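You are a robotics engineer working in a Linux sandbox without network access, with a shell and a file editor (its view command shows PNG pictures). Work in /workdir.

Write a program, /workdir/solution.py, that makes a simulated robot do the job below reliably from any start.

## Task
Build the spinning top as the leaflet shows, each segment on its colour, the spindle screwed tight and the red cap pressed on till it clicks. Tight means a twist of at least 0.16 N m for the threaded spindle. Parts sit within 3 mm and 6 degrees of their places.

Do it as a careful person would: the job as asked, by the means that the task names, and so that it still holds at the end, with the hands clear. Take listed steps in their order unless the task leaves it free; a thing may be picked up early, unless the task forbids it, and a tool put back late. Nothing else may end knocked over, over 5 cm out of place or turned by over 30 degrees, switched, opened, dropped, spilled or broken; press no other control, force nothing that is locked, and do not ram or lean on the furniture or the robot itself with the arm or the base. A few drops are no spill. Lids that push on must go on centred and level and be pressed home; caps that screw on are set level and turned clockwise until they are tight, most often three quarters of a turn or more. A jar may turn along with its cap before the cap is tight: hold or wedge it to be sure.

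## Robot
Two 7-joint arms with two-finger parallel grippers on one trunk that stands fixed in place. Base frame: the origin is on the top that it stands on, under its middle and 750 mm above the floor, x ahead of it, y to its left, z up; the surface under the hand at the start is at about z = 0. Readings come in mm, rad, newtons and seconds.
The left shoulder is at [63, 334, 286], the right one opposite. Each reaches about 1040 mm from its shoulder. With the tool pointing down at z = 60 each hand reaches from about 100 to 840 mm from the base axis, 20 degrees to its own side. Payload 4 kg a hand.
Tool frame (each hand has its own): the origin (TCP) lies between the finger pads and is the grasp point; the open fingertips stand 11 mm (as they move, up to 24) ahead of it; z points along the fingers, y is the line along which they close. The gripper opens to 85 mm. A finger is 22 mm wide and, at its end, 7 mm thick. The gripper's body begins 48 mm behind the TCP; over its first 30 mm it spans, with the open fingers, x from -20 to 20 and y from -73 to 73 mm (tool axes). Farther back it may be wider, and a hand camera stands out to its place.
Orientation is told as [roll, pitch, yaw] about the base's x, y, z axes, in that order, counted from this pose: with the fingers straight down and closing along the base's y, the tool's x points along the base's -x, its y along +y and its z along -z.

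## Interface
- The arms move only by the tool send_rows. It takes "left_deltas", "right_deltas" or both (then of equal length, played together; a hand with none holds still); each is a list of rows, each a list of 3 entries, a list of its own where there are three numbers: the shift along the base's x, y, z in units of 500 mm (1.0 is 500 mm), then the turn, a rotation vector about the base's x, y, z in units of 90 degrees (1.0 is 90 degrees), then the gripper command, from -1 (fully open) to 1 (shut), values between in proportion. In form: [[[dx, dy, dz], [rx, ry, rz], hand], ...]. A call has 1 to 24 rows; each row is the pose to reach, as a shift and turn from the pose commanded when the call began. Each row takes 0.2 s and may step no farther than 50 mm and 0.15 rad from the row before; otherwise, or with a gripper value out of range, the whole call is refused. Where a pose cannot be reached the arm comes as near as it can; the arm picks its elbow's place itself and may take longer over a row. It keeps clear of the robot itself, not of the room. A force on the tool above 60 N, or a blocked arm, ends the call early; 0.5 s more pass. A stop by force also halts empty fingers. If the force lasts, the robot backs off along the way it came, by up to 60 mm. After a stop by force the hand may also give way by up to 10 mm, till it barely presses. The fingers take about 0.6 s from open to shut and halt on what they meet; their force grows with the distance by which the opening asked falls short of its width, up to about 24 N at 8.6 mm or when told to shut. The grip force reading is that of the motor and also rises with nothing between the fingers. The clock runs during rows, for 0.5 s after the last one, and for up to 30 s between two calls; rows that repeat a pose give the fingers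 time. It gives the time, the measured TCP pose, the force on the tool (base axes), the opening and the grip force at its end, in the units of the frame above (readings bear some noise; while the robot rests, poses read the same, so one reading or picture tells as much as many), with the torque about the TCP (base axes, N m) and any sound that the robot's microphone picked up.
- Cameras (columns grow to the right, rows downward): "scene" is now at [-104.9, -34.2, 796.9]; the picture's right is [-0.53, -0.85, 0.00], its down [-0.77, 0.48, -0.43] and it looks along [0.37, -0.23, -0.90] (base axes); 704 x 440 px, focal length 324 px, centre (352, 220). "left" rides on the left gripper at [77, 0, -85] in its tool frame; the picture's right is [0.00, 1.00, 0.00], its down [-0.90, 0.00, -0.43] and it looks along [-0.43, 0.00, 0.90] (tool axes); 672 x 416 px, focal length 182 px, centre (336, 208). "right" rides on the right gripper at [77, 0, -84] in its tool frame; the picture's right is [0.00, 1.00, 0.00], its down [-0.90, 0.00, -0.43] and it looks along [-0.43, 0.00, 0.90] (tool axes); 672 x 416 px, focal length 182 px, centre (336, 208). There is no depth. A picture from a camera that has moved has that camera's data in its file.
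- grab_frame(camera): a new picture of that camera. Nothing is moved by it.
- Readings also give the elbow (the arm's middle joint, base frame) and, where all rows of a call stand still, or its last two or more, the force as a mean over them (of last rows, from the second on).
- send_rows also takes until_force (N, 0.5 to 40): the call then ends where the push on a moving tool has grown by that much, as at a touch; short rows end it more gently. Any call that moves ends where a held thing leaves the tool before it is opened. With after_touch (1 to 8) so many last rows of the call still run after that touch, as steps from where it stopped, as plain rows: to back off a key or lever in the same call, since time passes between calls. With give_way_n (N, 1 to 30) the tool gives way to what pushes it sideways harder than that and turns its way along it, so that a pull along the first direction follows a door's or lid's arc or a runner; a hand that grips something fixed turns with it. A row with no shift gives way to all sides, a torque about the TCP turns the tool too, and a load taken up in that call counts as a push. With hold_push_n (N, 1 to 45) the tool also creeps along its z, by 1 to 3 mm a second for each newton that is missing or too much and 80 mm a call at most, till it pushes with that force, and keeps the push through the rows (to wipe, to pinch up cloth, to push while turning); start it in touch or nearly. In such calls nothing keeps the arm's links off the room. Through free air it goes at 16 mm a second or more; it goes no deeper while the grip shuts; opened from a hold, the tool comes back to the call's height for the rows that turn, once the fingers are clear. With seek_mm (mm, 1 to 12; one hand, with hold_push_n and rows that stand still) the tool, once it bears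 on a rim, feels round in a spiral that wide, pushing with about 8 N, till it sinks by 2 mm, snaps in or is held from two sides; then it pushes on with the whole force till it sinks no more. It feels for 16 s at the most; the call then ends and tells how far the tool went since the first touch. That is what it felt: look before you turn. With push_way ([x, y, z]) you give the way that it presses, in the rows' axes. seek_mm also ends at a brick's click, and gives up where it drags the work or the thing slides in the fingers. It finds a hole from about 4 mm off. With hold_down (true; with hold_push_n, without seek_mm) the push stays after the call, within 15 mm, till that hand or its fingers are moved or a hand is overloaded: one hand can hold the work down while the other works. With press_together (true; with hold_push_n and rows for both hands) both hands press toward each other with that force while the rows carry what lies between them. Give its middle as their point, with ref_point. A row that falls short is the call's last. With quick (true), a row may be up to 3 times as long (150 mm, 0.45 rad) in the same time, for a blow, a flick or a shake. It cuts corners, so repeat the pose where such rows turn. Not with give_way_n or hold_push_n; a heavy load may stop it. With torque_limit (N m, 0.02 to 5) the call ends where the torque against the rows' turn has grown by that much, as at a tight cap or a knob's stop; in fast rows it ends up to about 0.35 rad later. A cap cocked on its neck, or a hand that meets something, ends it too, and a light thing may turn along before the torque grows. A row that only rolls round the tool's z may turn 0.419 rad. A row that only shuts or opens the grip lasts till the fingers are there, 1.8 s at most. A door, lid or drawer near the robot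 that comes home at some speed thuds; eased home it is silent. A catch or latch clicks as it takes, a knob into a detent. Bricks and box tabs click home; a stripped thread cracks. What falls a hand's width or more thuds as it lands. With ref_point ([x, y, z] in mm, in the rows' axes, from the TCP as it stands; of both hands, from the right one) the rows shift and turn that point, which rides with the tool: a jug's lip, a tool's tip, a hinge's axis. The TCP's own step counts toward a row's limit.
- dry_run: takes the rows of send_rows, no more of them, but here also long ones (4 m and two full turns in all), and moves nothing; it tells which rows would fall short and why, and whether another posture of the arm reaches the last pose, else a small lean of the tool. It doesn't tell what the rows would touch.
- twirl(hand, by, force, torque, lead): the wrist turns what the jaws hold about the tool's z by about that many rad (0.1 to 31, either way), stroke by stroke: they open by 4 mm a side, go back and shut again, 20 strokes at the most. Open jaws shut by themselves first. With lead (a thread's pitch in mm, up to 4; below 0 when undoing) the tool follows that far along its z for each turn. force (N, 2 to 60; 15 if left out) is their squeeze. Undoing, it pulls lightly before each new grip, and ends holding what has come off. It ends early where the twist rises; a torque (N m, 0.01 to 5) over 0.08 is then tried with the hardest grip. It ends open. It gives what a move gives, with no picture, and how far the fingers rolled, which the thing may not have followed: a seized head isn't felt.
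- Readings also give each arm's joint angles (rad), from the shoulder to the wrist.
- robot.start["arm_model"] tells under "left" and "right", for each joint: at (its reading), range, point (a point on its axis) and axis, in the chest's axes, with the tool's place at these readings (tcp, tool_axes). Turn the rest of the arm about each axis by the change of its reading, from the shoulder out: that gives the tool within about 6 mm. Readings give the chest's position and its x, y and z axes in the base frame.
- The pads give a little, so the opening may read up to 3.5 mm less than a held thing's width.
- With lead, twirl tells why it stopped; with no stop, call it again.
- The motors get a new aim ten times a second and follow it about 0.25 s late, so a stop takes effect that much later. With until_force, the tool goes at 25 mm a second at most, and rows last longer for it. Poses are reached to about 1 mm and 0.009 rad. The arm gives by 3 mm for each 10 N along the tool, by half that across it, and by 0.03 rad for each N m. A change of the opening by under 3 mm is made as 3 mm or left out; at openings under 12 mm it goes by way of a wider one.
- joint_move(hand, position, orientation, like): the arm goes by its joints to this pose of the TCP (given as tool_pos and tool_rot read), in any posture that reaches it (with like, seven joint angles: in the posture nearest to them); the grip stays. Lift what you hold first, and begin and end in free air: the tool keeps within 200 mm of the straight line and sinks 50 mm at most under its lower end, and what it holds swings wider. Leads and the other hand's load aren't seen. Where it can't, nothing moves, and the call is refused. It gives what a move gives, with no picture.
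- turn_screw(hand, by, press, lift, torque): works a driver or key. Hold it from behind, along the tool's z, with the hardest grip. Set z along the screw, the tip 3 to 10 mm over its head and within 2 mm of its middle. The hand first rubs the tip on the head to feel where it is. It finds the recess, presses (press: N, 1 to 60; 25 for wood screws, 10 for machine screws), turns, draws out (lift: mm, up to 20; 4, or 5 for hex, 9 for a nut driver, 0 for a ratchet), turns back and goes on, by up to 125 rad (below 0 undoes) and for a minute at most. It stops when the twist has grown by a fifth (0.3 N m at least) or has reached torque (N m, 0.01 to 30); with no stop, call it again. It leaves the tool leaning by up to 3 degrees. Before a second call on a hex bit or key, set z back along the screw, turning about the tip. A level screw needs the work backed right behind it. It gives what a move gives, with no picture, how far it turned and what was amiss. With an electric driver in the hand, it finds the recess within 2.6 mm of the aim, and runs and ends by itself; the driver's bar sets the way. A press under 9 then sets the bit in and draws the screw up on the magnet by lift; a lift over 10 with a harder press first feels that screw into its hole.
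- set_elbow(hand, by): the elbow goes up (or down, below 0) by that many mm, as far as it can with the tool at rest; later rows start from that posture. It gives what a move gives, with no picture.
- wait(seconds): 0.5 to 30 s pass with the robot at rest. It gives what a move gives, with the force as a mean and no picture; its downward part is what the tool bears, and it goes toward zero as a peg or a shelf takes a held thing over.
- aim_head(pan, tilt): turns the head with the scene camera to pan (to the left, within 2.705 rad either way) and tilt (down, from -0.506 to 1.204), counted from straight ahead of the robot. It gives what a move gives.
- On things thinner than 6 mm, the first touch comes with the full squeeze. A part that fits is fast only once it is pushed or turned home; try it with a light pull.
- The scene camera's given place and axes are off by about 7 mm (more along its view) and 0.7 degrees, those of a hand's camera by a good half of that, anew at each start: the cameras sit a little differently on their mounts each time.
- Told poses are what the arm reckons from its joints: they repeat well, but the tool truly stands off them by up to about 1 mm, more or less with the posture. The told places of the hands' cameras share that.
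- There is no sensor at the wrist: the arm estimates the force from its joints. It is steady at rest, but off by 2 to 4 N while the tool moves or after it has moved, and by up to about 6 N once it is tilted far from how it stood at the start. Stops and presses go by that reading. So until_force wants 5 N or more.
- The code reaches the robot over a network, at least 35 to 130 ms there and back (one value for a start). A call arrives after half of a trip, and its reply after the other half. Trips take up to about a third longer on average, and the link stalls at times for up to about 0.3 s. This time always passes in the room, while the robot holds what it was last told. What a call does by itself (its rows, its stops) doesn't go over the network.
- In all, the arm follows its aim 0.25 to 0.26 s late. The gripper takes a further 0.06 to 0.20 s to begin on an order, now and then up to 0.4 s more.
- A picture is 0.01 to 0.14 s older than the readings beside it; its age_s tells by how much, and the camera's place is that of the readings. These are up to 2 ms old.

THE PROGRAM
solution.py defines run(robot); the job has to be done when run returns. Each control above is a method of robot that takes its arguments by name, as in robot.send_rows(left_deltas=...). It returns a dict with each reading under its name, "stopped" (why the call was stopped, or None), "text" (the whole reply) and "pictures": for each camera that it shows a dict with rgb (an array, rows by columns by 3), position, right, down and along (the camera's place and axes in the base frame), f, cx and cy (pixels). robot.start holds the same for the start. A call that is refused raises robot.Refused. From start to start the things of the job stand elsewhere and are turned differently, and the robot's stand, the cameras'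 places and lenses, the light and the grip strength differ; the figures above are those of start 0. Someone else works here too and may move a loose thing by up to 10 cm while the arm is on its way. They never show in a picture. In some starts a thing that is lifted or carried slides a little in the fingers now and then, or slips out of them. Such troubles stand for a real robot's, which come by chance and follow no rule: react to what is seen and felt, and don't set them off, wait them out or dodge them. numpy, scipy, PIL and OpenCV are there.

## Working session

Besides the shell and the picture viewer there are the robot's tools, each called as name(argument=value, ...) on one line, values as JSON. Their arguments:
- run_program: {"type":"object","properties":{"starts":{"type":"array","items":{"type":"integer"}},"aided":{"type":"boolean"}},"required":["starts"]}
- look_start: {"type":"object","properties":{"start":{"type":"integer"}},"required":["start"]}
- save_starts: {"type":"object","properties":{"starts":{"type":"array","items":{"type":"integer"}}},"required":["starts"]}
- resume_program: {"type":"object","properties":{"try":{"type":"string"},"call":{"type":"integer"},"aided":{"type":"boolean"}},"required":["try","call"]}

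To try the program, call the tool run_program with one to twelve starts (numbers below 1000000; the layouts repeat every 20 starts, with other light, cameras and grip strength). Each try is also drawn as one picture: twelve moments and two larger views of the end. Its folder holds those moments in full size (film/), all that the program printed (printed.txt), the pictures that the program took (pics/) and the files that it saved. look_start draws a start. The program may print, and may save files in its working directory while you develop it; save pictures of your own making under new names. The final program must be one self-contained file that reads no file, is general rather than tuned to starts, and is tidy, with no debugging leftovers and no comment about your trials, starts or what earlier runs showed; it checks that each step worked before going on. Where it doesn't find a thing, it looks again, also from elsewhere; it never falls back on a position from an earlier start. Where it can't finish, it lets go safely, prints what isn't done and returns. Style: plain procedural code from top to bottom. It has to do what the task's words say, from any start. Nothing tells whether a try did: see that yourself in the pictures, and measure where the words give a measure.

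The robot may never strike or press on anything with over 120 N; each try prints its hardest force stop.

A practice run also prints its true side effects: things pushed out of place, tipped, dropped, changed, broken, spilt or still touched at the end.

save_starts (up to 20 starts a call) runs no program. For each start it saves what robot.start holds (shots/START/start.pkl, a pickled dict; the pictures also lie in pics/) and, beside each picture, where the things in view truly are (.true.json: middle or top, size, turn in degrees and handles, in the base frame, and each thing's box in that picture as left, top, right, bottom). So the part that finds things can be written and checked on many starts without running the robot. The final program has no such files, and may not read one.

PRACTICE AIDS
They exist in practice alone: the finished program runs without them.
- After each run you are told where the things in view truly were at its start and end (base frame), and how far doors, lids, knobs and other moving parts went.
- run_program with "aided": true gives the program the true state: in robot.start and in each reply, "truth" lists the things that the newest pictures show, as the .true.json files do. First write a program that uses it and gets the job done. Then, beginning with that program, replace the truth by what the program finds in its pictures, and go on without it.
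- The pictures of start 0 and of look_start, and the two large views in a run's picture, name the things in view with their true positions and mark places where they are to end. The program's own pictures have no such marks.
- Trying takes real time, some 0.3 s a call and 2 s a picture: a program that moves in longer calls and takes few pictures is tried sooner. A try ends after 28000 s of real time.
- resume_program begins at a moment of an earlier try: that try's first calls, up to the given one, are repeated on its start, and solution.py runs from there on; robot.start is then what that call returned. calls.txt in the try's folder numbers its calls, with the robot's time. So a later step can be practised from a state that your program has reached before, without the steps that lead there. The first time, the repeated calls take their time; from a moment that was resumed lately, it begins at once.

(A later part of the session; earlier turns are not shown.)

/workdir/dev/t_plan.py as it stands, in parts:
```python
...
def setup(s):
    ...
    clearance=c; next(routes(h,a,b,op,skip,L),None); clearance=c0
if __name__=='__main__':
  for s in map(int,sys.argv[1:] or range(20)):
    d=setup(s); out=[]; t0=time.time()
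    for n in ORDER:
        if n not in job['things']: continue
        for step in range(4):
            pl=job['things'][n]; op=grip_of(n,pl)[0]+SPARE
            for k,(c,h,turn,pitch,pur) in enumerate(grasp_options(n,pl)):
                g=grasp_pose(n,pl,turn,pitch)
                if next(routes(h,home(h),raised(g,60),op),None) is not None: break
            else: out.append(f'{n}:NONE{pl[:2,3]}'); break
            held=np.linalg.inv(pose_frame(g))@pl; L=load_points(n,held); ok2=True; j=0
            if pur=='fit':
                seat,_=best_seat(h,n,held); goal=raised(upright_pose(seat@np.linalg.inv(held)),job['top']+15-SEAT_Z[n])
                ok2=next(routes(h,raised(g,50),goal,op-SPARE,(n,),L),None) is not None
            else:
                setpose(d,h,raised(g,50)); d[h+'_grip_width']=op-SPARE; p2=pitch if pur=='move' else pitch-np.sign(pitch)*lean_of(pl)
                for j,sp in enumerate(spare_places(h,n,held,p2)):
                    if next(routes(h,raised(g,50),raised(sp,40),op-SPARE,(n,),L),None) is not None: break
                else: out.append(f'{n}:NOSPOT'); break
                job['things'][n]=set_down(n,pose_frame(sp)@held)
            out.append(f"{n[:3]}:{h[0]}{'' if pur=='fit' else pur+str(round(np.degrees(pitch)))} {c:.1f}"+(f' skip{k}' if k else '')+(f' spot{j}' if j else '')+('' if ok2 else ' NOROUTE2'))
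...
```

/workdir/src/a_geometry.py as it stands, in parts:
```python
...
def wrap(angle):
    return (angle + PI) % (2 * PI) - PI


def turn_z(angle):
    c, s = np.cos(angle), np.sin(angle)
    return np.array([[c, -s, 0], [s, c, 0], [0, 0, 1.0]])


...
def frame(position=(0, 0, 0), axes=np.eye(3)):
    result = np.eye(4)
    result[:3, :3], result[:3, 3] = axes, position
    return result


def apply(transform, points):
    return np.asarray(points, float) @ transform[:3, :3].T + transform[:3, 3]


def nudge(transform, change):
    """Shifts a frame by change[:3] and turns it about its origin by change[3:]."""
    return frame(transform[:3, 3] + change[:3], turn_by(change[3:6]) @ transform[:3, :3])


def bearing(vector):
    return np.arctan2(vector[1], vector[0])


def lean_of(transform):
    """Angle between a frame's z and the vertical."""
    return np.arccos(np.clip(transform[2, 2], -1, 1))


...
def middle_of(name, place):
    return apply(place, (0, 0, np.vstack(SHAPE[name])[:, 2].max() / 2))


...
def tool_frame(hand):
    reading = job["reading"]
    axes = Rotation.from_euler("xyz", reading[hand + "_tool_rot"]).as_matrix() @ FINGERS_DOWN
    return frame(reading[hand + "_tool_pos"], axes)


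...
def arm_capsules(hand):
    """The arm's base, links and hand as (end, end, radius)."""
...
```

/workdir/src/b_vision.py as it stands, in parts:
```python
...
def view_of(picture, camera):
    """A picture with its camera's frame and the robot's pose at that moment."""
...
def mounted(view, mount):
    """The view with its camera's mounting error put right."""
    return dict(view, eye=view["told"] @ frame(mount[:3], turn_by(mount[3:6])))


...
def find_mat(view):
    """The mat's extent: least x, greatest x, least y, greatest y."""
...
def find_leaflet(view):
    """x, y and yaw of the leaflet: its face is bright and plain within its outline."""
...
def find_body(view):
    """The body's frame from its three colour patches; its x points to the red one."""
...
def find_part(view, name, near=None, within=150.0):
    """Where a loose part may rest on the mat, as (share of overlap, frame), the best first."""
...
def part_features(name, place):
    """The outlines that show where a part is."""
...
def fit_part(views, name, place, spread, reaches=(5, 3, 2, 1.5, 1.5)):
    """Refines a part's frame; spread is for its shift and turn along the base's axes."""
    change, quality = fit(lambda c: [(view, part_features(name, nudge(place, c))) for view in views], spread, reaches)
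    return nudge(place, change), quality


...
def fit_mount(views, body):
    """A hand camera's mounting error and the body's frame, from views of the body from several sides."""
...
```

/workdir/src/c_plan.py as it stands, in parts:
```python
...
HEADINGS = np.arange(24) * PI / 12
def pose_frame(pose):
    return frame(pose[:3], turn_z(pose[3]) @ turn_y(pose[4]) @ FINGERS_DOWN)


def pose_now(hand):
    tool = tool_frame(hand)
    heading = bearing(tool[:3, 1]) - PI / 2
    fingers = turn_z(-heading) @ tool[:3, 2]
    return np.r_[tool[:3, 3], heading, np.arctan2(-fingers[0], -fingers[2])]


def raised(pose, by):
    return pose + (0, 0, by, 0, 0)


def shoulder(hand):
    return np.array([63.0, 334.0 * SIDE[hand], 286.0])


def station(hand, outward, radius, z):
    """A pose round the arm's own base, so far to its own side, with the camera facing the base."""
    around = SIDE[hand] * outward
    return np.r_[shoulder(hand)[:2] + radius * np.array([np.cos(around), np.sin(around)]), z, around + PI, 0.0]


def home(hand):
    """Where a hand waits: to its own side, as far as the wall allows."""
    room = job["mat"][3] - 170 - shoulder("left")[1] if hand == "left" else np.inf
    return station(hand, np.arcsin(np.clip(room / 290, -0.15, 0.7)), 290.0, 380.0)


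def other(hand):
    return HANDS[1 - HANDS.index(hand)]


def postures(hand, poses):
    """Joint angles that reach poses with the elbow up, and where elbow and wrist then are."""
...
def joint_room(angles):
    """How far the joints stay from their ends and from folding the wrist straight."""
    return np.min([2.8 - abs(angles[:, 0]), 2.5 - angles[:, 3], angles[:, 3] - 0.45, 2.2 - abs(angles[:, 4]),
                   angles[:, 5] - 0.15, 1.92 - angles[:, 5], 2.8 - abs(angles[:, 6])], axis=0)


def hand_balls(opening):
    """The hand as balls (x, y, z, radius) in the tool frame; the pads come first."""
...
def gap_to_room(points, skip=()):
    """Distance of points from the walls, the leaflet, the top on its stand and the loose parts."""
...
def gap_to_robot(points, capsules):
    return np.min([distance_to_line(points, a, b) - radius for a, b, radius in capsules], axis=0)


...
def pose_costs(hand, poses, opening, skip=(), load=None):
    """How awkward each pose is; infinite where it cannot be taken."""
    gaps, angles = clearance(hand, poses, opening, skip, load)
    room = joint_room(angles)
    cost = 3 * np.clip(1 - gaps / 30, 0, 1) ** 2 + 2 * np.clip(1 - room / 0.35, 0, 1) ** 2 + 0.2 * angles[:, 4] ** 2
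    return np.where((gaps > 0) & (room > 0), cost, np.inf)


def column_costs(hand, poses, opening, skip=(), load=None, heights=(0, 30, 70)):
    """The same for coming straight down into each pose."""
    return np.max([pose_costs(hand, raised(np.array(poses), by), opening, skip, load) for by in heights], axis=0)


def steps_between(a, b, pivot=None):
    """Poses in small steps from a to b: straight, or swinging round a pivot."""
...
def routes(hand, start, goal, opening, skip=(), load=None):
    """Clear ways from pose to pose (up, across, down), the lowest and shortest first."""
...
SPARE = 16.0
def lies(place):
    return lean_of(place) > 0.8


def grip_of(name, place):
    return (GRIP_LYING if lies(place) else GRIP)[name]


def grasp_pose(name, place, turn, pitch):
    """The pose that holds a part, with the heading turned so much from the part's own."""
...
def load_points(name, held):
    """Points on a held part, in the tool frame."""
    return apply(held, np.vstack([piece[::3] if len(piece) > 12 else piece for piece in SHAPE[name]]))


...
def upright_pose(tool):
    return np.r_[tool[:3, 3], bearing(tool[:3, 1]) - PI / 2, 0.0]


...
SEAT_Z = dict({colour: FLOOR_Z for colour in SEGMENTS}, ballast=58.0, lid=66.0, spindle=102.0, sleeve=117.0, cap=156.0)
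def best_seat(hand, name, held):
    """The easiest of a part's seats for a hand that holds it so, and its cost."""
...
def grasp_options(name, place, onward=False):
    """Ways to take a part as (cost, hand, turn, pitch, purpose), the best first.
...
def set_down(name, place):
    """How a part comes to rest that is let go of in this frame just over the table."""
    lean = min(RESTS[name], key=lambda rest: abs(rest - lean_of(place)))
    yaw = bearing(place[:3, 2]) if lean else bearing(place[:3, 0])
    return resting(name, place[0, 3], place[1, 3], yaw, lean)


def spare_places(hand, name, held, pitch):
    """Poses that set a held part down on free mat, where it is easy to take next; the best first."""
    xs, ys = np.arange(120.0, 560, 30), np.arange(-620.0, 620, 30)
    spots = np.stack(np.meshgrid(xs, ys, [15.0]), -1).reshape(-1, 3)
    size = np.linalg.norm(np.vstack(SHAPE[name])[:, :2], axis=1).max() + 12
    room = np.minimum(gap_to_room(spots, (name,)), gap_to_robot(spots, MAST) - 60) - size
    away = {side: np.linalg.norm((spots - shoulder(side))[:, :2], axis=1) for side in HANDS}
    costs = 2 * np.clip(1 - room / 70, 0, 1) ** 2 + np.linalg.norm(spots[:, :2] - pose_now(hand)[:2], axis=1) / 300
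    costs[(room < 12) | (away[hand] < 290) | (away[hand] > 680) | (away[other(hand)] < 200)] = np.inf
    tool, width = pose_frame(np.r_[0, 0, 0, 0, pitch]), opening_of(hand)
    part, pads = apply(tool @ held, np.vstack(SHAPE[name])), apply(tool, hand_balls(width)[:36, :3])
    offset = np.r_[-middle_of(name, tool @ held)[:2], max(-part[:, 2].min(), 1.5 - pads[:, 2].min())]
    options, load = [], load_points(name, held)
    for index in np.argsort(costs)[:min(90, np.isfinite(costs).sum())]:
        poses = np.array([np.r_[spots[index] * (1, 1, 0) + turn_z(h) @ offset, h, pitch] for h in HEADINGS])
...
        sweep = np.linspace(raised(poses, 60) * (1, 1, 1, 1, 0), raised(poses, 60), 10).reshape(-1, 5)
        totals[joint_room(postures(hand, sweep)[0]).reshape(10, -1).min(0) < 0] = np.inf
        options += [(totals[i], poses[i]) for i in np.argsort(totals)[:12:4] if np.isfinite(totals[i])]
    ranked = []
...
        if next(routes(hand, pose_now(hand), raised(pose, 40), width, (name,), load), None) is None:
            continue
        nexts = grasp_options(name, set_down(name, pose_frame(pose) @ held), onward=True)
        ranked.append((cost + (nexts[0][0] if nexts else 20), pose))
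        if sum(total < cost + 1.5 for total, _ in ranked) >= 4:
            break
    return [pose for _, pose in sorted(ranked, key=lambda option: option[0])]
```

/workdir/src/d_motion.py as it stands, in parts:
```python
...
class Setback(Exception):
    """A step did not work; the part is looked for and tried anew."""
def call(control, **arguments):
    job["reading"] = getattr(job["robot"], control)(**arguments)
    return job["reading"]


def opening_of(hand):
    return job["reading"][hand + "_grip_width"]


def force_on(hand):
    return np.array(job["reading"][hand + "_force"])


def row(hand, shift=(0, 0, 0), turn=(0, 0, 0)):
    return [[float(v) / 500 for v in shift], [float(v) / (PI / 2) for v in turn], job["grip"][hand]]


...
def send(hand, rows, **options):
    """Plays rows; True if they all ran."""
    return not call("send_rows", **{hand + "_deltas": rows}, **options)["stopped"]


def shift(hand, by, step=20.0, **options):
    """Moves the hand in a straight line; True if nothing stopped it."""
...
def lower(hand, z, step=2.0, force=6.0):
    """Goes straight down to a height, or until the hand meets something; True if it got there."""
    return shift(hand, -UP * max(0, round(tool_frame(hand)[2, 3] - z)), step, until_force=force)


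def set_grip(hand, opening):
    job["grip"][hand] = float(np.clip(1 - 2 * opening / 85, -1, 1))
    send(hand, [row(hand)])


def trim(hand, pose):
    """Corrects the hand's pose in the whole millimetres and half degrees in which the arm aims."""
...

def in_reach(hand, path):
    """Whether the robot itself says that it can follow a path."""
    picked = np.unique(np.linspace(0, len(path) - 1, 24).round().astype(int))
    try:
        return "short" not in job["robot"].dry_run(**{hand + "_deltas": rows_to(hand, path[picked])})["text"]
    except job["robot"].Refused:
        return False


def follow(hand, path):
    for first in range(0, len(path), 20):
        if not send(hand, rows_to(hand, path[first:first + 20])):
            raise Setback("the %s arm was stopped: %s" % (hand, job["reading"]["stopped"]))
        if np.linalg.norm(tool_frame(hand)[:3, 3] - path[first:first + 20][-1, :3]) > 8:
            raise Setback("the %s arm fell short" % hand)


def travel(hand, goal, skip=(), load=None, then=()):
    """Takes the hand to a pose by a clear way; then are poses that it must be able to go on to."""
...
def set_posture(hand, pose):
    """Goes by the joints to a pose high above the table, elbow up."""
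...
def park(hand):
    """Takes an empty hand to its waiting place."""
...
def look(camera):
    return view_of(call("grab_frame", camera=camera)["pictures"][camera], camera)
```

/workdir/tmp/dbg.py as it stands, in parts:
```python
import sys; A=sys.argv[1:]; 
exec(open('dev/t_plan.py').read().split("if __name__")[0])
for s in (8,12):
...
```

```bash
cd /workdir; python3 - <<'E'
s=open('src/c_plan.py').read()
a=s.index('def spare_places')
s=s[:a]+'''def spare_places(hand, name, held, start, pitch, width):
    """Poses that set a held part down on free mat, where it is easy to take next; the best first."""
    xs, ys = np.arange(120.0, 600, 35), np.arange(-630.0, 640, 35)
    spots = np.stack(np.meshgrid(xs, ys, [15.0]), -1).reshape(-1, 3)
    size = np.linalg.norm(np.vstack(SHAPE[name])[:, :2], axis=1).max() + 12
    room = np.minimum(gap_to_room(spots, (name,)), gap_to_robot(spots, MAST) - 60) - size
    away = {side: np.linalg.norm((spots - shoulder(side))[:, :2], axis=1) for side in HANDS}
    costs = 2 * np.clip(1 - room / 70, 0, 1) ** 2 + np.linalg.norm(spots[:, :2] - start[:2], axis=1) / 300
    costs[(room < 12) | (away[hand] < 290) | (away[hand] > 700) | (away[other(hand)] < 200)] = np.inf
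    tool, load = pose_frame(np.r_[0, 0, 0, 0, pitch]), load_points(name, held)
    part, pads = apply(tool @ held, np.vstack(SHAPE[name])), apply(tool, hand_balls(width)[:36, :3])
    offset = np.r_[-middle_of(name, tool @ held)[:2], max(-part[:, 2].min(), 1.5 - pads[:, 2].min())]
    options = []
    for index in np.argsort(costs)[:np.isfinite(costs).sum()]:
        poses = np.array([np.r_[spots[index] * (1, 1, 0) + turn_z(h) @ offset, h, pitch] for h in HEADINGS])
        totals = costs[index] + column_costs(hand, poses, width + SPARE, (name,), load)
        sweep = np.linspace(raised(poses, 60) * (1, 1, 1, 1, 0), raised(poses, 60), 10).reshape(-1, 5)
        totals[joint_room(postures(hand, sweep)[0]).reshape(10, -1).min(0) < 0] = np.inf
        options += [(totals[i], poses[i]) for i in np.argsort(totals)[:8:4] if np.isfinite(totals[i])]
        if len(options) > 80:
            break
    ranked = []
    for cost, pose in sorted(options, key=lambda option: option[0])[:60]:
        if next(routes(hand, start, raised(pose, 40), width, (name,), load), None) is not None:
            nexts = grasp_options(name, set_down(name, pose_frame(pose) @ held), onward=True)
            ranked.append((cost + (nexts[0][0] if nexts else 20), pose))
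        if sum(total < cost + 1.5 for total, _ in ranked) >= 3:
            break
    return [pose for _, pose in sorted(ranked, key=lambda option: option[0])]


def release_pitch(place, turn, pitch, purpose):
    """The pitch at which a part is set down again."""
    return pitch - np.sign(pitch) * lean_of(place) if purpose == "stand" else pitch


def grasp_plans(name, place):
    """The grasp options that the hand can come to and go on from, as (hand, turn, pitch, purpose)."""
    width, failed = grip_of(name, place)[0], set()
    for _, hand, turn, pitch, purpose in grasp_options(name, place):
        kind = (hand, round(pitch, 2), purpose)
        pose = grasp_pose(name, place, turn, pitch)
        if kind in failed or next(routes(hand, pose_now(hand), raised(pose, 70), width + SPARE), None) is None:
            continue
        held = np.linalg.inv(pose_frame(pose)) @ place
        if purpose == "fit" or spare_places(hand, name, held, raised(pose, 40),
                                            release_pitch(place, turn, pitch, purpose), width):
            yield hand, turn, pitch, purpose
        else:
            failed.add(kind)
'''
open('src/c_plan.py','w').write(s)
s=open('dev/t_plan.py').read()
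a=s.index("if __name__")
s=s[:a]+'''if __name__=='__main__':
  for s in map(int,sys.argv[1:] or range(20)):
    d=setup(s); out=[]; t0=time.time()
    for n in ORDER:
        if n not in job['things']: continue
        for step in range(4):
            pl=job['things'][n]; w=grip_of(n,pl)[0]; o=next(grasp_plans(n,pl),None)
            if o is None: out.append(f'{n}:NONE{pl[:2,3]}'); break
            h,turn,pitch,pur=o; g=grasp_pose(n,pl,turn,pitch)
            held=np.linalg.inv(pose_frame(g))@pl; L=load_points(n,held); ok2=True
            if pur=='fit':
                seat,_=best_seat(h,n,held); goal=raised(upright_pose(seat@np.linalg.inv(held)),job['top']+15-SEAT_Z[n])
                ok2=next(routes(h,raised(g,50),goal,w,(n,),L),None) is not None
            else:
                sp=spare_places(h,n,held,raised(g,40),release_pitch(pl,turn,pitch,pur),w)[0]
                job['things'][n]=set_down(n,pose_frame(sp)@held)
            out.append(f"{n[:3]}:{h[0]}{'' if pur=='fit' else pur+str(round(np.degrees(pitch)))+str(sp[:2].round())}"+('' if ok2 else ' NOROUTE2'))
            if pur=='fit': break
        job['things'].pop(n); job['top']=max(job['top'],SEAT_Z[n]+np.vstack(SHAPE[n])[:,2].max())
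    print(s,job['body']['scene'][:2,3],f'{time.time()-t0:.0f}s',' | '.join(out))
'''
open('dev/t_plan.py','w').write(s)
E
cat > src/e_job.py <<'E'

# ---------------------------------------------------------------- keeping track of the parts

def settle():
    """Gives each loose part the likeliest place at which it has been sighted."""
    things = {}
    for _, name, place in sorted(job["sightings"], key=lambda sighting: -sighting[0]):
        middle = middle_of(name, place)
        taken = [np.linalg.norm((middle - middle_of(n, p))[:2]) < (58 if "lid" in (n, name) else 26)
                 for n, p in things.items()]
        wrong = [n == name and np.linalg.norm((middle - spot)[:2]) < 25 for n, spot in job["mistakes"]]
        if name in job["loose"] and name not in things and not any(taken + wrong):
            things[name] = place
    job["things"] = things


def notice(view, names=None):
    """Notes where a view shows the loose parts."""
    trust = 1.0 if view["camera"] == "scene" else 0.88
    for name in job["loose"] if names is None else names:
        job["sightings"] += [(trust * share, name, place) for share, place in find_part(view, name)]
    settle()


def record(name, place):
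    """Notes a part's place as known, or with None as unknown."""
    job["sightings"] = [sighting for sighting in job["sightings"] if sighting[1] != name]
    if place is not None:
        job["sightings"].append((1.0, name, place))
        job["mistakes"] = [mistake for mistake in job["mistakes"] if mistake[0] != name]
    settle()


def well_known(name):
    return any(share > 0.5 and place is job["things"].get(name) for share, _, place in job["sightings"])


def search(names):
    """Looks over the mat from more and more places until the parts have been sighted."""
    for outward in (0.0, -0.9, 1.3, -1.7, 0.6, 2.0):
        for hand in job["hands"]:
            if all(well_known(name) for name in names):
                break
            if travel(hand, station(hand, outward, 330.0, 270.0)):
                notice(look(hand))
                notice(look("scene"))
                park(hand)
    print("search", names, {n: p[:2, 3].round().tolist() for n, p in job["things"].items()})  # DEV


def find_fixtures():
    """Finds the mat, the leaflet and the body, and takes the hands out of the way."""
    first = view_of(job["reading"]["pictures"]["scene"], "scene")
    job["mat"] = find_mat(first)
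    for hand in HANDS:
        shift(hand, UP * max(0.0, 380 - tool_frame(hand)[2, 3]), 40)
    for hand in sorted(HANDS, key=lambda h: -SIDE[h] * tool_frame(h)[1, 3]) * 2:
        if hand in job["away"] and set_posture(hand, home(hand)):
            job["away"].discard(hand)
    job["parked"] = {hand: arm_capsules(hand) for hand in HANDS}
    views = [first]
    for pan in (0.0, -0.5, 0.5):
        call("aim_head", pan=pan, tilt=1.2)
        views.insert(0, look("scene"))
        job["mat"], leaflet = find_mat(views[0]), find_leaflet(views[0])
        if leaflet is not None:
            job["leaflet"] = leaflet
            body = find_body(views[0])
            if body is not None:
                job["body"] = {camera: body for camera in job["mount"]}
                return views
    raise Setback("the body or the leaflet is not to be seen")


def calibrate(hand):
    """Looks at the body from three sides, which gives its place and the hand camera's error."""
    body, views = job["body"][hand], []
    poses = np.array([np.r_[body[:2, 3], 160.0, heading, 0.0] for heading in HEADINGS])
    angles = postures(hand, poses)[0]
    easy = np.flatnonzero(pose_costs(hand, poses, 85) < 4)
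    for wrist in (-1.9, 0.0, 1.9) if len(easy) else ():
        if travel(hand, poses[easy[np.argmin(abs(angles[easy, 6] - wrist))]]):
            views.append(look(hand))
    park(hand)
    starts = [find_body(view) for view in views]
    starts = [start for start in starts if start is not None]
    if len(views) < 2 or not starts:
        return None
    mount, body, quality = fit_mount(views, starts[len(starts) // 2])
    print("calibrated", hand, mount[:3].round(2), np.degrees(mount[3:]).round(2), body[:3, 3].round(2), round(np.degrees(bearing(body[:3, 0])), 2), round(quality, 2), job["reading"]["clock"])  # DEV
    if quality < 0.6:
        return None
    job["mount"][hand], job["body"][hand] = mount, body
    return [mounted(view, mount) for view in views]


def survey():
    """Finds everything on the table and calibrates the cameras on the body."""
    scene_views, hand_views = find_fixtures(), []
    for hand in HANDS:
        views = calibrate(hand) or calibrate(hand)
        if views:
            job["hands"].append(hand)
            hand_views += views
    if not job["hands"]:
        raise Setback("the body could not be measured")
    off = (job["body"][job["hands"][0]] - job["body"]["scene"])[:3, 3] * (1, 1, 0)
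    job["mount"]["scene"] = np.r_[off @ scene_views[0]["told"][:3, :3], 0, 0, 0]
    job["body"]["scene"] = job["body"][job["hands"][0]]
    job["leaflet"][:2] += off[:2]
    job["mat"] += np.repeat(off[:2], 2)
    for view in scene_views:
        notice(mounted(view, job["mount"]["scene"]))
    for view in hand_views:
        notice(view)
    search(ORDER)


# ---------------------------------------------------------------- taking a part

def table_spread(name, place):
    """How far off a resting part may be, in shift and turn."""
    return 4, 4, 0, 0, 0, 0.15 * (name in SEGMENTS + ("lid",) or lies(place))


def measure(view, name):
    """A resting part's frame from a close view; raises if it is not near where it was thought."""
    expected = job["things"][name]
    fits = [fit_part([view], name, place, table_spread(name, place))
            for _, place in find_part(view, name, middle_of(name, expected), 135.0)[:3]]
    print("  measure", name, [(p[:3, 3].round(2).tolist(), round(np.degrees(bearing(p[:3, 1])) - 90, 1), round(np.degrees(lean_of(p))), round(q, 2)) for p, q in fits], job["reading"]["clock"])  # DEV
    place, quality = max(fits, key=lambda f: f[1], default=(None, 0.0))
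    if quality < 0.35:
        if not any(share >= 1 and n == name for share, n, _ in job["sightings"]):
            job["mistakes"].append((name, middle_of(name, expected)))
        record(name, None)
        notice(view)
        raise Setback("the %s is not where it was seen" % name)
    if name == "lid" or not (name in SEGMENTS or lies(place)):
        step = PI / 3 if name == "lid" else 1e-3
        turn = wrap(bearing(expected[:3, 1]) - bearing(place[:3, 1]))
        place = place @ frame(axes=turn_z(np.round(turn / step) * step))
    record(name, place)
    return place


def has_moved(name, before, after, by):
    return np.linalg.norm(apply(before, SHAPE[name][0]) - apply(after, SHAPE[name][0]), axis=1).max() > by


def come_over(name):
    """Brings an open hand just over a part, and returns the plan for taking it."""
    for _ in range(6):
        place = job["things"][name]
        for hand, turn, pitch, purpose in grasp_plans(name, place):
            pose = grasp_pose(name, place, turn, pitch)
            park(other(hand))
            set_grip(hand, grip_of(name, place)[0] + SPARE)
            if travel(hand, raised(pose, 70), then=[pose]):
                break
        else:
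            raise Setback("no way to the %s was found" % name)
        print("plan", name, hand, round(np.degrees(turn)), round(np.degrees(pitch)), purpose, pose.round(2).tolist())  # DEV
        view = look(hand)
        seen = measure(view, name)
        notice(view, [n for n in job["loose"] if n != name])
        pose = grasp_pose(name, seen, turn, pitch)
        if has_moved(name, place, seen, 35) or not np.isfinite(column_costs(hand, [pose], opening_of(hand), (name,))):
            continue
        top = apply(seen, np.vstack(SHAPE[name]))[:, 2].max()
        tips = apply(pose_frame(pose), hand_balls(opening_of(hand))[:36, :3])[:, 2].min()
        follow(hand, steps_between(pose_now(hand), near(hand, raised(pose, np.ceil(top + 5 - tips)))))
        if not has_moved(name, seen, measure(look(hand), name), 3):
            return hand, turn, pitch, purpose
        shift(hand, UP * 40)
    raise Setback("the %s does not stay in its place" % name)


def take(name):
    """Grips a part and lifts it; returns the hand, the part's frame in it, and what it is taken for."""
    hand, turn, pitch, purpose = come_over(name)
    place = job["things"][name]
    pose, width = grasp_pose(name, place, turn, pitch), grip_of(name, place)[0]
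    trim(hand, np.r_[pose[:2], tool_frame(hand)[2, 3], pose[3:]])
    if not lower(hand, pose[2], 4.0, 8.0):
        raise Setback("the fingers met something over the %s" % name)
    trim(hand, pose)
    set_grip(hand, 0.0)
    print("  gripped", opening_of(hand), job["reading"][hand + "_gripper_force"], (pose_now(hand) - pose).round(2), force_on(hand))  # DEV
    if not -4.0 < opening_of(hand) - width < 2.5:
        raise Setback("the %s is not in the grip" % name)
    keep("grip", look(hand), name, place)  # DEV
    place, quality = fit_part([look(hand)], name, place, table_spread(name, place), (3, 2, 1.5, 1.5))
    held = np.linalg.inv(tool_frame(hand)) @ place
    print("  held", held[:3, 3].round(2), np.degrees(Rotation.from_matrix(held[:3, :3]).as_euler("xyz")).round(1), round(quality, 2))  # DEV
    job["holding"] = (hand, name)
    shift(hand, UP * 30)
    return hand, held, release_pitch(place, turn, pitch, purpose), purpose


def check_hold(hand, name, held):
    """The frame of the part in the hand as the camera shows it now."""
    view, tool = look(hand), tool_frame(hand)
    keep("hold", view, name, tool @ held)  # DEV
    change, quality = fit(lambda c: [(view, part_features(name, tool @ nudge(held, c)))], (3, 0.5, 3, 0, 0.1, 0.1))
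    print("  hold", opening_of(hand), change[:3].round(2), np.degrees(change[3:]).round(1), round(quality, 2))  # DEV
    if opening_of(hand) < 4:
        raise Setback("the %s slipped out" % name)
    return held


def let_go(hand):
    set_grip(hand, opening_of(hand) + SPARE)
    job["holding"] = None


def put_aside(hand, name, held, pitch):
    """Sets a held part down on a free spot."""
    load = load_points(name, held)
    for pose in spare_places(hand, name, held, pose_now(hand), pitch, opening_of(hand)):
        if travel(hand, raised(pose, 25), (name,), load, then=[pose]):
            break
    else:
        raise Setback("there is no free spot for the %s" % name)
    print("  aside", pose.round(2))  # DEV
    check_hold(hand, name, held)
    trim(hand, raised(pose, 8))
    lower(hand, pose[2] - 1, 1.0, 5.0)
    print("  down", (pose_now(hand) - pose).round(2), force_on(hand), job["reading"]["stopped"])  # DEV
    record(name, set_down(name, tool_frame(hand) @ held))
    let_go(hand)
    follow(hand, steps_between(pose_now(hand), pose_now(hand) - np.r_[30 * tool_frame(hand)[:3, 2], 0, 0]))
    shift(hand, UP * 60)


# ---------------------------------------------------------------- fitting a part

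def probe(hand, held, to):  # DEV
    while (tool_frame(hand) @ held)[2, 3] > to:  # DEV
        ok = lower(hand, tool_frame(hand)[2, 3] - 6, 1.0, 7.0)  # DEV
        print("    z", (tool_frame(hand) @ held)[:3, 3].round(2), force_on(hand), job["reading"][hand + "_wrist_torque"], job["reading"]["stopped"], job["reading"].get("sound"))  # DEV
        if not ok:  # DEV
            break  # DEV


def fit_on(hand, name, held):
    """Carries a held part to the top and puts it in its seat."""
    seat, _ = best_seat(hand, name, held)
    pose = upright_pose(seat @ np.linalg.inv(held))
    rise = job["top"] + 12 - SEAT_Z[name]
    if not travel(hand, raised(pose, rise), (name,), load_points(name, held), then=[pose]):
        raise Setback("no way to the top was found")
    held = check_hold(hand, name, held)
    if name in SEGMENTS:
        shift(hand, -UP * (rise - 16))
        rise = 16
    trim(hand, raised(pose, rise))
    print("  over", (pose_now(hand) - raised(pose, rise)).round(2), job["reading"]["clock"])  # DEV
    probe(hand, held, 40)  # DEV
    keep("seat", look(hand), name, tool_frame(hand) @ held)  # DEV
    if name == "spindle":
        for _ in range(3):
            print(call("twirl", hand=hand, by=12.0, force=20.0, torque=0.25, lead=2.0)["text"])  # DEV
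            break
    if name == "cap":
        send(hand, [row(hand)] * 10, hold_push_n=25.0)
        print(job["reading"]["text"])  # DEV
    let_go(hand)
    shift(hand, UP * 75)
    keep("after", look(hand), name, seat)  # DEV
    job["loose"].remove(name)
    job["top"] = max(job["top"], SEAT_Z[name] + np.vstack(SHAPE[name])[:, 2].max())
    settle()


def mount_part(name):
    """Finds a part, takes it, by way of the table if need be, and fits it."""
    for _ in range(4):
        hand, held, pitch, purpose = take(name)
        if purpose == "fit":
            fit_on(hand, name, held)
            park(hand)
            return
        put_aside(hand, name, held, pitch)
    raise Setback("the %s could not be taken the right way" % name)


def begin(robot):
    job.clear()
    job.update({"robot": robot, "reading": robot.start, "arm model": robot.start["arm_model"],
                "mount": {camera: np.zeros(6) for camera in HANDS + ("scene",)}, "body": {}, "top": POST_Z,
                "hands": [], "away": set(HANDS), "grip": dict.fromkeys(HANDS, -1.0), "holding": None,
                "loose": list(ORDER), "things": {}, "sightings": [], "mistakes": []})


def keep(tag, view, name, place):  # DEV
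    import pickle  # DEV
    job["kept"] = job.get("kept", 0) + 1  # DEV
    pickle.dump(({k: (v.astype(np.uint8) if k == "rgb" else v) for k, v in view.items() if k not in ("colours", "hidden", "screen")}, name, place, job["body"]), open("k%02d_%s_%s.pkl" % (job["kept"], name, tag), "wb"))  # DEV


def run(robot):
    begin(robot)
    np.set_printoptions(precision=2, suppress=True, linewidth=200)  # DEV
    survey()
    for name in ORDER:
        mount_part(name)
E
python3 - <<'E'
s=open('/workdir/src/d_motion.py').read()
s=s.replace('''def in_reach''','''def near(hand, pose):
    """The pose with its heading counted from the hand's present one."""
    heading = pose_now(hand)[3]
    return np.r_[pose[:3], heading + wrap(pose[3] - heading), pose[4]]


def in_reach''')
open('/workdir/src/d_motion.py','w').write(s)
E
cat > dev/build.sh <<'E'
#!/bin/bash
# dev/build.sh [final]
cd /workdir
for f in a_geometry b_vision c_plan d_motion e_job; do cat src/$f.py; [ $f != e_job ] && echo; done > tmp/all.py
if [ "$1" = final ]; then grep -v '# DEV$' tmp/all.py | cat -s | python3 -c "
import sys,re
s=sys.stdin.read()
s=re.sub(r'\n\n(def |class |# ---)',r'\n\n\n\1',s); s=re.sub(r'(# ---[^\n]*\n(?:#[^\n]*\n)*)\n\n',r'\1\n',s)
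sys.stdout.write(s)" > solution.py; else cp tmp/all.py solution.py; fi
python3 -c "import ast;ast.parse(open('/workdir/solution.py').read())" && wc -l solution.py
E
chmod +x dev/build.sh; dev/build.sh; export OMP_NUM_THREADS=1; python3 dev/t_plan.py 8 18
```

```text
1371 solution.py
8 [243. 160.] 5s bal:r | red:l | yel:r | lid:l | spi:rstand-30[ 445. -123.] | spi:r | sle:r | cap:l
18 [293. -40.] 7s bal:r | red:r | yel:l | blu:l | lid:l | spi:rstand-30[ 545. -540.] | spi:r | sle:l | cap:r
```

run_program(starts=[18])

```text
start 18: the program crashed; ended at 19 s after 5 calls; force stops 0; side effects: none; picture: runs/007_start18/film.png
truly, at the start (base frame, mm): ballast weight middle [224.0, 96.0, 13.0], turned -137.0 degrees; colour segment middle [177.0, 192.0, 10.0], turned 2.0 degrees; colour segment middle [396.0, 231.0, 10.0], turned 136.0 degrees; colour segment middle [351.0, 123.0, 10.0], turned 155.0 degrees; dome lid middle [71.0, -166.0, 18.0], turned -28.0 degrees; grip sleeve middle [279.0, -157.0, 19.0], turned 70.0 degrees; threaded spindle middle [482.0, -400.0, 10.0], turned -33.0 degrees; end cap middle [333.0, -313.0, 11.0], turned 137.0 degrees; leaflet middle [553.0, 54.0, 133.0], turned -91.0 degrees; spinning top body middle [293.0, -40.0, 62.0], turned -90.0 degrees
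truly, at the end (base frame, mm): ballast weight middle [224.0, 96.0, 13.0], turned -137.0 degrees; colour segment middle [177.0, 192.0, 10.0], turned 2.0 degrees; colour segment middle [396.0, 231.0, 10.0], turned 136.0 degrees; colour segment middle [351.0, 123.0, 10.0], turned 155.0 degrees; dome lid middle [71.0, -166.0, 18.0], turned -28.0 degrees; grip sleeve middle [279.0, -157.0, 19.0], turned 70.0 degrees; threaded spindle middle [482.0, -400.0, 10.0], turned -33.0 degrees; end cap middle [333.0, -313.0, 11.0], turned 137.0 degrees; wafer cone middle [387.0, -782.0, 49.0], turned -90.0 degrees; wafer rim middle [277.0, -765.0, 9.0], turned -98.0 degrees
Traceback (most recent call last):
  File "solution.py", line 1369, in run
    survey()
    ~~~~~~^^
  File "solution.py", line 1163, in survey
    scene_views, hand_views = find_fixtures(), []
                              ~~~~~~~~~~~~~^^
  File "solution.py", line 1128, in find_fixtures
    views.insert(0, look("scene"))
                    ~~~~^^^^^^^^^
  File "solution.py", line 1062, in look
    return view_of(call("grab_frame", camera=camera)["pictures"][camera], camera)
  File "solution.py", line 185, in view_of
    "arms": [c for hand in HANDS if hand != camera for c in arm_capsules(hand)], "fingers": []}
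                                                            ~~~~~~~~~~~~^^^^^^
  File "solution.py", line 148, in arm_capsules
    joints, tool = arm_points(hand), tool_frame(hand)
                   ~~~~~~~~~~^^^^^^
  File "solution.py", line 137, in arm_points
    link, points = frame(reading["chest position"], np.array(reading["chest axes"]).T), []
                         ~~~~~~~^^^^^^^^^^^^^^^^^^
KeyError: 'chest position'
```

```bash
cd /workdir; python3 - <<'E'
s=open('/workdir/src/d_motion.py').read()
s=s.replace('''view_of(call("grab_frame", camera=camera)["pictures"][camera], camera)''','''view_of(job["robot"].grab_frame(camera=camera)["pictures"][camera], camera)''')
open('/workdir/src/d_motion.py','w').write(s)
E
dev/build.sh
```

```text
1371 solution.py
```

run_program(starts=[18])

```text
start 18: the program crashed; ended at 363 s after 292 calls; force stops 0; side effects: spin spindle is still touched; picture: runs/008_start18/film.png
truly, at the start (base frame, mm): ballast weight middle [224.0, 96.0, 13.0], turned -137.0 degrees; colour segment middle [177.0, 192.0, 10.0], turned 2.0 degrees; colour segment middle [396.0, 231.0, 10.0], turned 136.0 degrees; colour segment middle [351.0, 123.0, 10.0], turned 155.0 degrees; dome lid middle [71.0, -166.0, 18.0], turned -28.0 degrees; grip sleeve middle [279.0, -157.0, 19.0], turned 70.0 degrees; threaded spindle middle [482.0, -400.0, 10.0], turned -33.0 degrees; end cap middle [333.0, -313.0, 11.0], turned 137.0 degrees; leaflet middle [553.0, 54.0, 133.0], turned -91.0 degrees; spinning top body middle [293.0, -40.0, 62.0], turned -90.0 degrees
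truly, at the end (base frame, mm): ballast weight middle [293.0, -41.0, 68.0], turned -74.0 degrees; colour segment middle [294.0, -70.0, 74.0], turned -90.0 degrees; colour segment middle [318.0, -24.0, 74.0], turned 29.0 degrees; colour segment middle [268.0, -25.0, 74.0], turned 150.0 degrees; dome lid middle [293.0, -40.0, 86.0], turned -90.0 degrees; grip sleeve middle [279.0, -157.0, 19.0], turned 70.0 degrees; threaded spindle middle [575.0, -559.0, 33.0], turned 63.0 degrees; end cap middle [333.0, -313.0, 11.0], turned 137.0 degrees; wooden cone stand middle [387.0, -850.0, 33.0], turned -90.0 degrees; wafer rim middle [277.0, -765.0, 9.0], turned -98.0 degrees
was asked; the commanded pose now lies on the row's line, as far along as the tool got None
plan spindle right 180 -30 stand [479.15, -415.36, 28.71, 1.71, -0.52]
  measure spindle [([478.33, -368.64, 15.64], np.float64(-82.7), 100, np.float64(1.0))] 303.0
  measure spindle [([478.67, -368.33, 15.64], np.float64(-82.5), 100, np.float64(0.92))] 304.1
  gripped 9.9 23.8 [ 0.21  0.01 -0.11 -6.28  0.  ] [-0.3  0.3 -0.6]
  held [-32.11  -0.29  33.42] [178.7 -70.1   0.3] 0.93
  aside [ 579.42 -539.99   41.85    1.31    1.22]
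  hold 9.6 [1.18 0.02 0.15] [0.  1.6 0.4] 1.0
  down [0.08 0.29 0.05 0.   0.  ] [ 0.9 -1.3  0. ] None
plan spindle right 0 0 fit [574.42, -559.49, 27.52, -1.83, 0.0]
  measure spindle [([576.85, -549.59, 15.64], np.float64(-103.5), 100, np.float64(0.53))] 338.3
  measure spindle [([574.34, -560.12, 0.0], np.float64(5.7), 0, np.float64(0.96))] 339.4
plan spindle right 0 0 fit [574.34, -560.12, 27.52, -1.81, 0.0]
  measure spindle [([577.24, -549.6, 15.64], np.float64(-108.0), 100, np.float64(0.55))] 342.9
  measure spindle [([574.18, -560.41, 0.0], np.float64(2.9), 0, np.float64(0.94))] 344.1
plan spindle right 0 0 fit [574.18, -560.41, 27.52, -1.88, 0.0]
  measure spindle [([578.81, -549.9, 15.64], np.float64(-113.9), 100, np.float64(0.52))] 347.5
  measure spindle [([573.92, -560.13, 0.0], np.float64(5.7), 0, np.float64(0.95))] 348.7
plan spindle right 0 0 fit [573.92, -560.13, 27.52, -1.99, 0.0]
  measure spindle [([574.23, -560.46, 0.0], np.float64(2.9), 0, np.float64(1.0))] 352.1
  measure spindle [([578.53, -550.1, 15.64], np.float64(-112.4), 100, np.float64(0.52))] 353.1
plan spindle right 0 0 move [566.12, -580.14, 26.49, -1.96, 0.0]
  measure spindle [([574.13, -560.15, 0.0], np.float64(2.9), 0, np.float64(0.99))] 357.7
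  measure spindle [([574.11, -560.27, 0.0], np.float64(0.0), 0, np.float64(1.0))] 358.7
Traceback (most recent call last):
  File "solution.py", line 1371, in run
    mount_part(name)
    ~~~~~~~~~~^^^^^^
  File "solution.py", line 1343, in mount_part
    hand, held, pitch, purpose = take(name)
                                 ~~~~^^^^^^
  File "solution.py", line 1250, in take
    raise Setback("the fingers met something over the %s" % name)
<run_path>.Setback: the fingers met something over the spindle
```

```bash
cd /workdir; sed 's/np.float64//g' runs/008_start18/printed.txt | cut -c1-200 | head -120
```

```text
calibrated left [ 1.53 -3.25 -0.52] [ 0.19  0.09 -0.03] [292.31 -39.02   0.01] -89.88 0.93 41.1
calibrated right [ 0.61 -0.15 -0.18] [ 0.19 -0.27 -0.17] [293.41 -41.22  -0.01] -90.15 0.98 65.5
search ('ballast', 'red', 'yellow', 'blue', 'lid', 'spindle', 'sleeve', 'cap') {'lid': [67.0, -163.0], 'ballast': [224.0, 98.0], 'red': [174.0, 196.0], 'blue': [354.0, 124.0], 'spindle': [473.0, -372.
plan ballast right 165 0 fit [223.87, 97.77, 34.4, 2.83, 0.0]
  measure ballast [([224.07, 94.59, 0.0], (0.0), 0, (0.98))] 80.3
  measure ballast [([224.51, 94.91, 0.0], (-2.9), 0, (0.87))] 81.9
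  gripped 19.1 24.2 [-0.01  0.29 -0.3  -6.29  0.  ] [ 0.6  0.4 -0.3]
  held [ 0.2  -0.06 34.1 ] [179.8  -0.1 -15.2] 0.77
  hold 19.1 [-0.08  0.51 -1.59] [ 0.   0.4 -0.2] 0.55
  over [ 0.49 -0.31 -0.49  0.   -0.  ] 93.9
    z [293.92 -41.49 121.6 ] [ 1.6  0.  -0.3] [0.14, 0.15, 0.09] None None
    z [294.62 -41.39 116.  ] [2.  0.3 0.3] [0.0, 0.19, 0.01] None None
    z [293.67 -40.84 109.3 ] [1.6 0.7 0.4] [0.2, 0.1, 0.12] None None
    z [294.27 -41.54 104.2 ] [0.8 1.  0.2] [0.14, 0.15, 0.25] None None
    z [293.87 -41.04  97.7 ] [ 1.4  0.8 -0.9] [0.25, 0.34, 0.12] None None
    z [293.87 -41.04  91.6 ] [ 0.9  1.  -1.4] [0.35, 0.24, 0.05] None None
    z [293.97 -41.24  85.9 ] [ 0.6  0.6 -1.8] [0.24, 0.2, 0.06] None None
    z [293.87 -40.94  79.7 ] [-0.9  0.2 -1.4] [0.32, 0.09, -0.08] None None
    z [293.77 -40.84  73.4 ] [-0.2  0.7 -0.7] [0.28, 0.16, 0.14] None None
    z [293.7  -41.02  68.5 ] [ 0.8  2.3 -0.6] [0.12, 0.24, 0.18] None None
    z [293.75 -41.07  62.6 ] [1.2 3.5 0.6] [0.02, 0.4, 0.19] None None
    z [293.77 -40.94  55.9 ] [1.8 1.  0. ] [0.18, 0.26, 0.09] None None
    z [293.97 -40.34  55.  ] [1.2 0.2 1.4] [0.17, 0.18, 0.0] stopped in row 6 (right hand): the force on the tool changed by as much as was asked; the commanded pose now lies on the row's line, as far
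plan red right 180 0 fit [174.17, 196.02, 34.0, 3.14, 0.0]
  measure red [([172.38, 190.7, 0.0], (2.4), 0, (0.9))] 141.2
  measure red [([171.8, 190.77, 0.0], (2.3), 0, (0.76))] 142.7
  gripped 11.9 24.0 [-0.2   0.23  0.2  -6.28 -0.  ] [ 0.4 -0.1  1. ]
  held [ 0.45  0.43 34.2 ] [179.9   0.2   0.2] 0.84
  hold 11.9 [-0.17 -0.94  1.92] [0.  1.6 0.7] 0.8
  over [ 0.3   0.27 -0.19 -0.   -0.  ] 156.3
    z [293.25 -66.38  74.4 ] [ 1.  -1.2 -0.9] [0.33, 0.03, 0.09] None None
    z [292.81 -65.58  68.8 ] [-0.6  1.  -0.8] [0.48, -0.07, 0.16] None None
    z [292.55 -65.95  64.2 ] [-1.   0.3 -1. ] [0.31, 0.0, 0.14] stopped in row 6 (right hand): the force on the tool changed by as much as was asked; the commanded pose now lies on the row's line, as 
plan yellow left 0 0 fit [400.25, 226.18, 34.0, -3.88, 0.0]
  measure yellow [([397.73, 228.96, 0.0], (-223.5), 0, (0.87))] 174.6
  measure yellow [([397.79, 229.89, 0.0], (-222.7), 0, (0.74))] 176.1
  gripped 11.9 23.7 [-0.39 -0.19  0.4   0.    0.  ] [ 1.6 -0.3 -2. ]
  held [ 0.12 -0.26 34.4 ] [-179.9    0.1 -179.5] 0.85
  hold 11.9 [-0.01  0.35  0.09] [ 0.   2.3 -0.6] 0.81
  over [-0.52 -0.    0.29  0.   -0.  ] 188.3
    z [314.36 -26.04  74.5 ] [ 0.7 -0.4  0.1] [0.08, 0.15, 0.17] None None
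    z [314.36 -25.64  68.7 ] [ 0.5 -0.6 -0.1] [0.14, -0.05, 0.1] None None
    z [315.54 -25.74  63.7 ] [ 1.7 -0.1  2.1] [0.18, -0.2, 0.15] None None
    z [315.44 -25.64  63.7 ] [2.  0.  0.8] [0.14, -0.12, 0.16] stopped in row 4 (left hand): the force on the tool changed by as much as was asked; the commanded pose now lies on the row's line, as fa
plan blue left 0 0 fit [355.63, 120.01, 34.0, -3.58, 0.0]
  measure blue [([353.26, 122.71, 0.0], (-204.8), 0, (0.99))] 210.2
  measure blue [([353.23, 122.69, 0.0], (-204.6), 0, (0.89))] 211.7
  gripped 11.9 23.8 [-0.23 -0.29 -0.6  -0.    0.  ] [-0.2 -1.1 -1.8]
  held [-0.33  0.39 33.4 ] [ 179.9    0.2 -179. ] 0.87
  hold 11.9 [-0.89 -0.43  1.76] [ 0.   0.7 -0.8] 0.93
  over [-0.21 -0.11 -0.01 -0.   -0.  ] 225.2
    z [269.66 -27.05  75.3 ] [ 0.7 -0.8 -1. ] [0.24, 0.11, 0.06] None None
    z [269.06 -26.75  68.6 ] [ 0.9 -0.2 -1.2] [-0.02, 0.19, 0.1] None None
    z [269.35 -26.73  64.  ] [-0.5 -0.7  2.5] [0.34, -0.04, 0.11] None None
    z [269.16 -26.85  64.  ] [ 0.  -0.5  0.1] [0.27, 0.04, 0.22] stopped in row 4 (left hand): the force on the tool changed by as much as was asked; the commanded pose now lies on the row's line, as 
plan lid left 240 0 fit [67.08, -163.2, 47.11, 3.69, 0.0]
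  measure lid [([70.61, -165.29, 0.0], (-27.3), 0, (0.78))] 249.6
  measure lid [([70.43, -165.06, 0.0], (-25.7), 0, (0.9))] 250.8
  gripped 25.2 24.5 [-0.33 -0.54 -0.41 -6.29 -0.  ] [ 0.5 -1.2 -0.3]
  held [ 0.45 -1.03 46.7 ] [-179.8   -0.    60.5] 0.64
  hold 25.2 [-0.23  0.17  0.11] [ 0.   1.3 -0.9] 0.41
  over [-0.14 -0.24 -0.11  0.01  0.  ] 263.4
    z [293.04 -39.4  122.1 ] [ 0.4  0.2 -0.1] [0.04, 0.13, 0.25] None None
    z [292.56 -38.96 116.  ] [ 0.8 -1.8 -0.9] [0.36, 0.15, 0.27] None None
    z [292.56 -38.96 110.2 ] [-0.6 -1.5 -1.7] [0.21, 0.0, 0.1] None None
    z [292.86 -39.26 103.6 ] [ 1.7  0.7 -1. ] [-0.07, 0.15, 0.3] None None
    z [292.56 -39.16  97.4 ] [ 0.9  0.  -0.7] [0.09, 0.18, 0.21] None None
    z [292.76 -38.76  91.6 ] [ 0.9 -0.4 -1.6] [0.11, 0.11, 0.25] None None
    z [292.76 -39.06  86.2 ] [-0.2 -1.3  0.2] [0.26, -0.13, 0.15] None None
    z [292.16 -39.36  79.8 ] [ 0.7 -0.3 -1. ] [0.25, 0.01, 0.1] None None
    z [292.16 -39.06  73.9 ] [ 0.9 -1.  -1.5] [0.23, 0.13, 0.24] None None
    z [292.66 -38.66  68.  ] [ 1.  -0.1 -0.4] [0.12, 0.2, 0.18] None None
    z [292.76 -38.66  68.  ] [ 0.5 -0.8  0.8] [0.19, 0.14, 0.14] stopped in row 5 (left hand): the force on the tool changed by as much as was asked; the commanded pose now lies on the row's line, as 
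plan spindle right 180 -30 stand [479.15, -415.36, 28.71, 1.71, -0.52]
  measure spindle [([478.33, -368.64, 15.64], (-82.7), 100, (1.0))] 303.0
  measure spindle [([478.67, -368.33, 15.64], (-82.5), 100, (0.92))] 304.1
  gripped 9.9 23.8 [ 0.21  0.01 -0.11 -6.28  0.  ] [-0.3  0.3 -0.6]
  held [-32.11  -0.29  33.42] [178.7 -70.1   0.3] 0.93
  aside [ 579.42 -539.99   41.85    1.31    1.22]
  hold 9.6 [1.18 0.02 0.15] [0.  1.6 0.4] 1.0
  down [0.08 0.29 0.05 0.   0.  ] [ 0.9 -1.3  0. ] None
plan spindle right 0 0 fit [574.42, -559.49, 27.52, -1.83, 0.0]
  measure spindle [([576.85, -549.59, 15.64], (-103.5), 100, (0.53))] 338.3
  measure spindle [([574.34, -560.12, 0.0], (5.7), 0, (0.96))] 339.4
plan spindle right 0 0 fit [574.34, -560.12, 27.52, -1.81, 0.0]
  measure spindle [([577.24, -549.6, 15.64], (-108.0), 100, (0.55))] 342.9
  measure spindle [([574.18, -560.41, 0.0], (2.9), 0, (0.94))] 344.1
plan spindle right 0 0 fit [574.18, -560.41, 27.52, -1.88, 0.0]
  measure spindle [([578.81, -549.9, 15.64], (-113.9), 100, (0.52))] 347.5
  measure spindle [([573.92, -560.13, 0.0], (5.7), 0, (0.95))] 348.7
plan spindle right 0 0 fit [573.92, -560.13, 27.52, -1.99, 0.0]
  measure spindle [([574.23, -560.46, 0.0], (2.9), 0, (1.0))] 352.1
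  measure spindle [([578.53, -550.1, 15.64], (-112.4), 100, (0.52))] 353.1
plan spindle right 0 0 move [566.12, -580.14, 26.49, -1.96, 0.0]
  measure spindle [([574.13, -560.15, 0.0], (2.9), 0, (0.99))] 357.7
  measure spindle [([574.11, -560.27, 0.0], (0.0), 0, (1.0))] 358.7
Traceback (most recent call last):
  File "solution.py", line 1371, in run
    mount_part(name)
    ~~~~~~~~~~^^^^^^
  File "solution.py", line 1343, in mount_part
    hand, held, pitch, purpose = take(name)
                                 ~~~~^^^^^^
  File "solution.py", line 1250, in take
    raise Setback("the fingers met something over the %s" % name)
<run_path>.Setback: the fingers met something over the spindle
```

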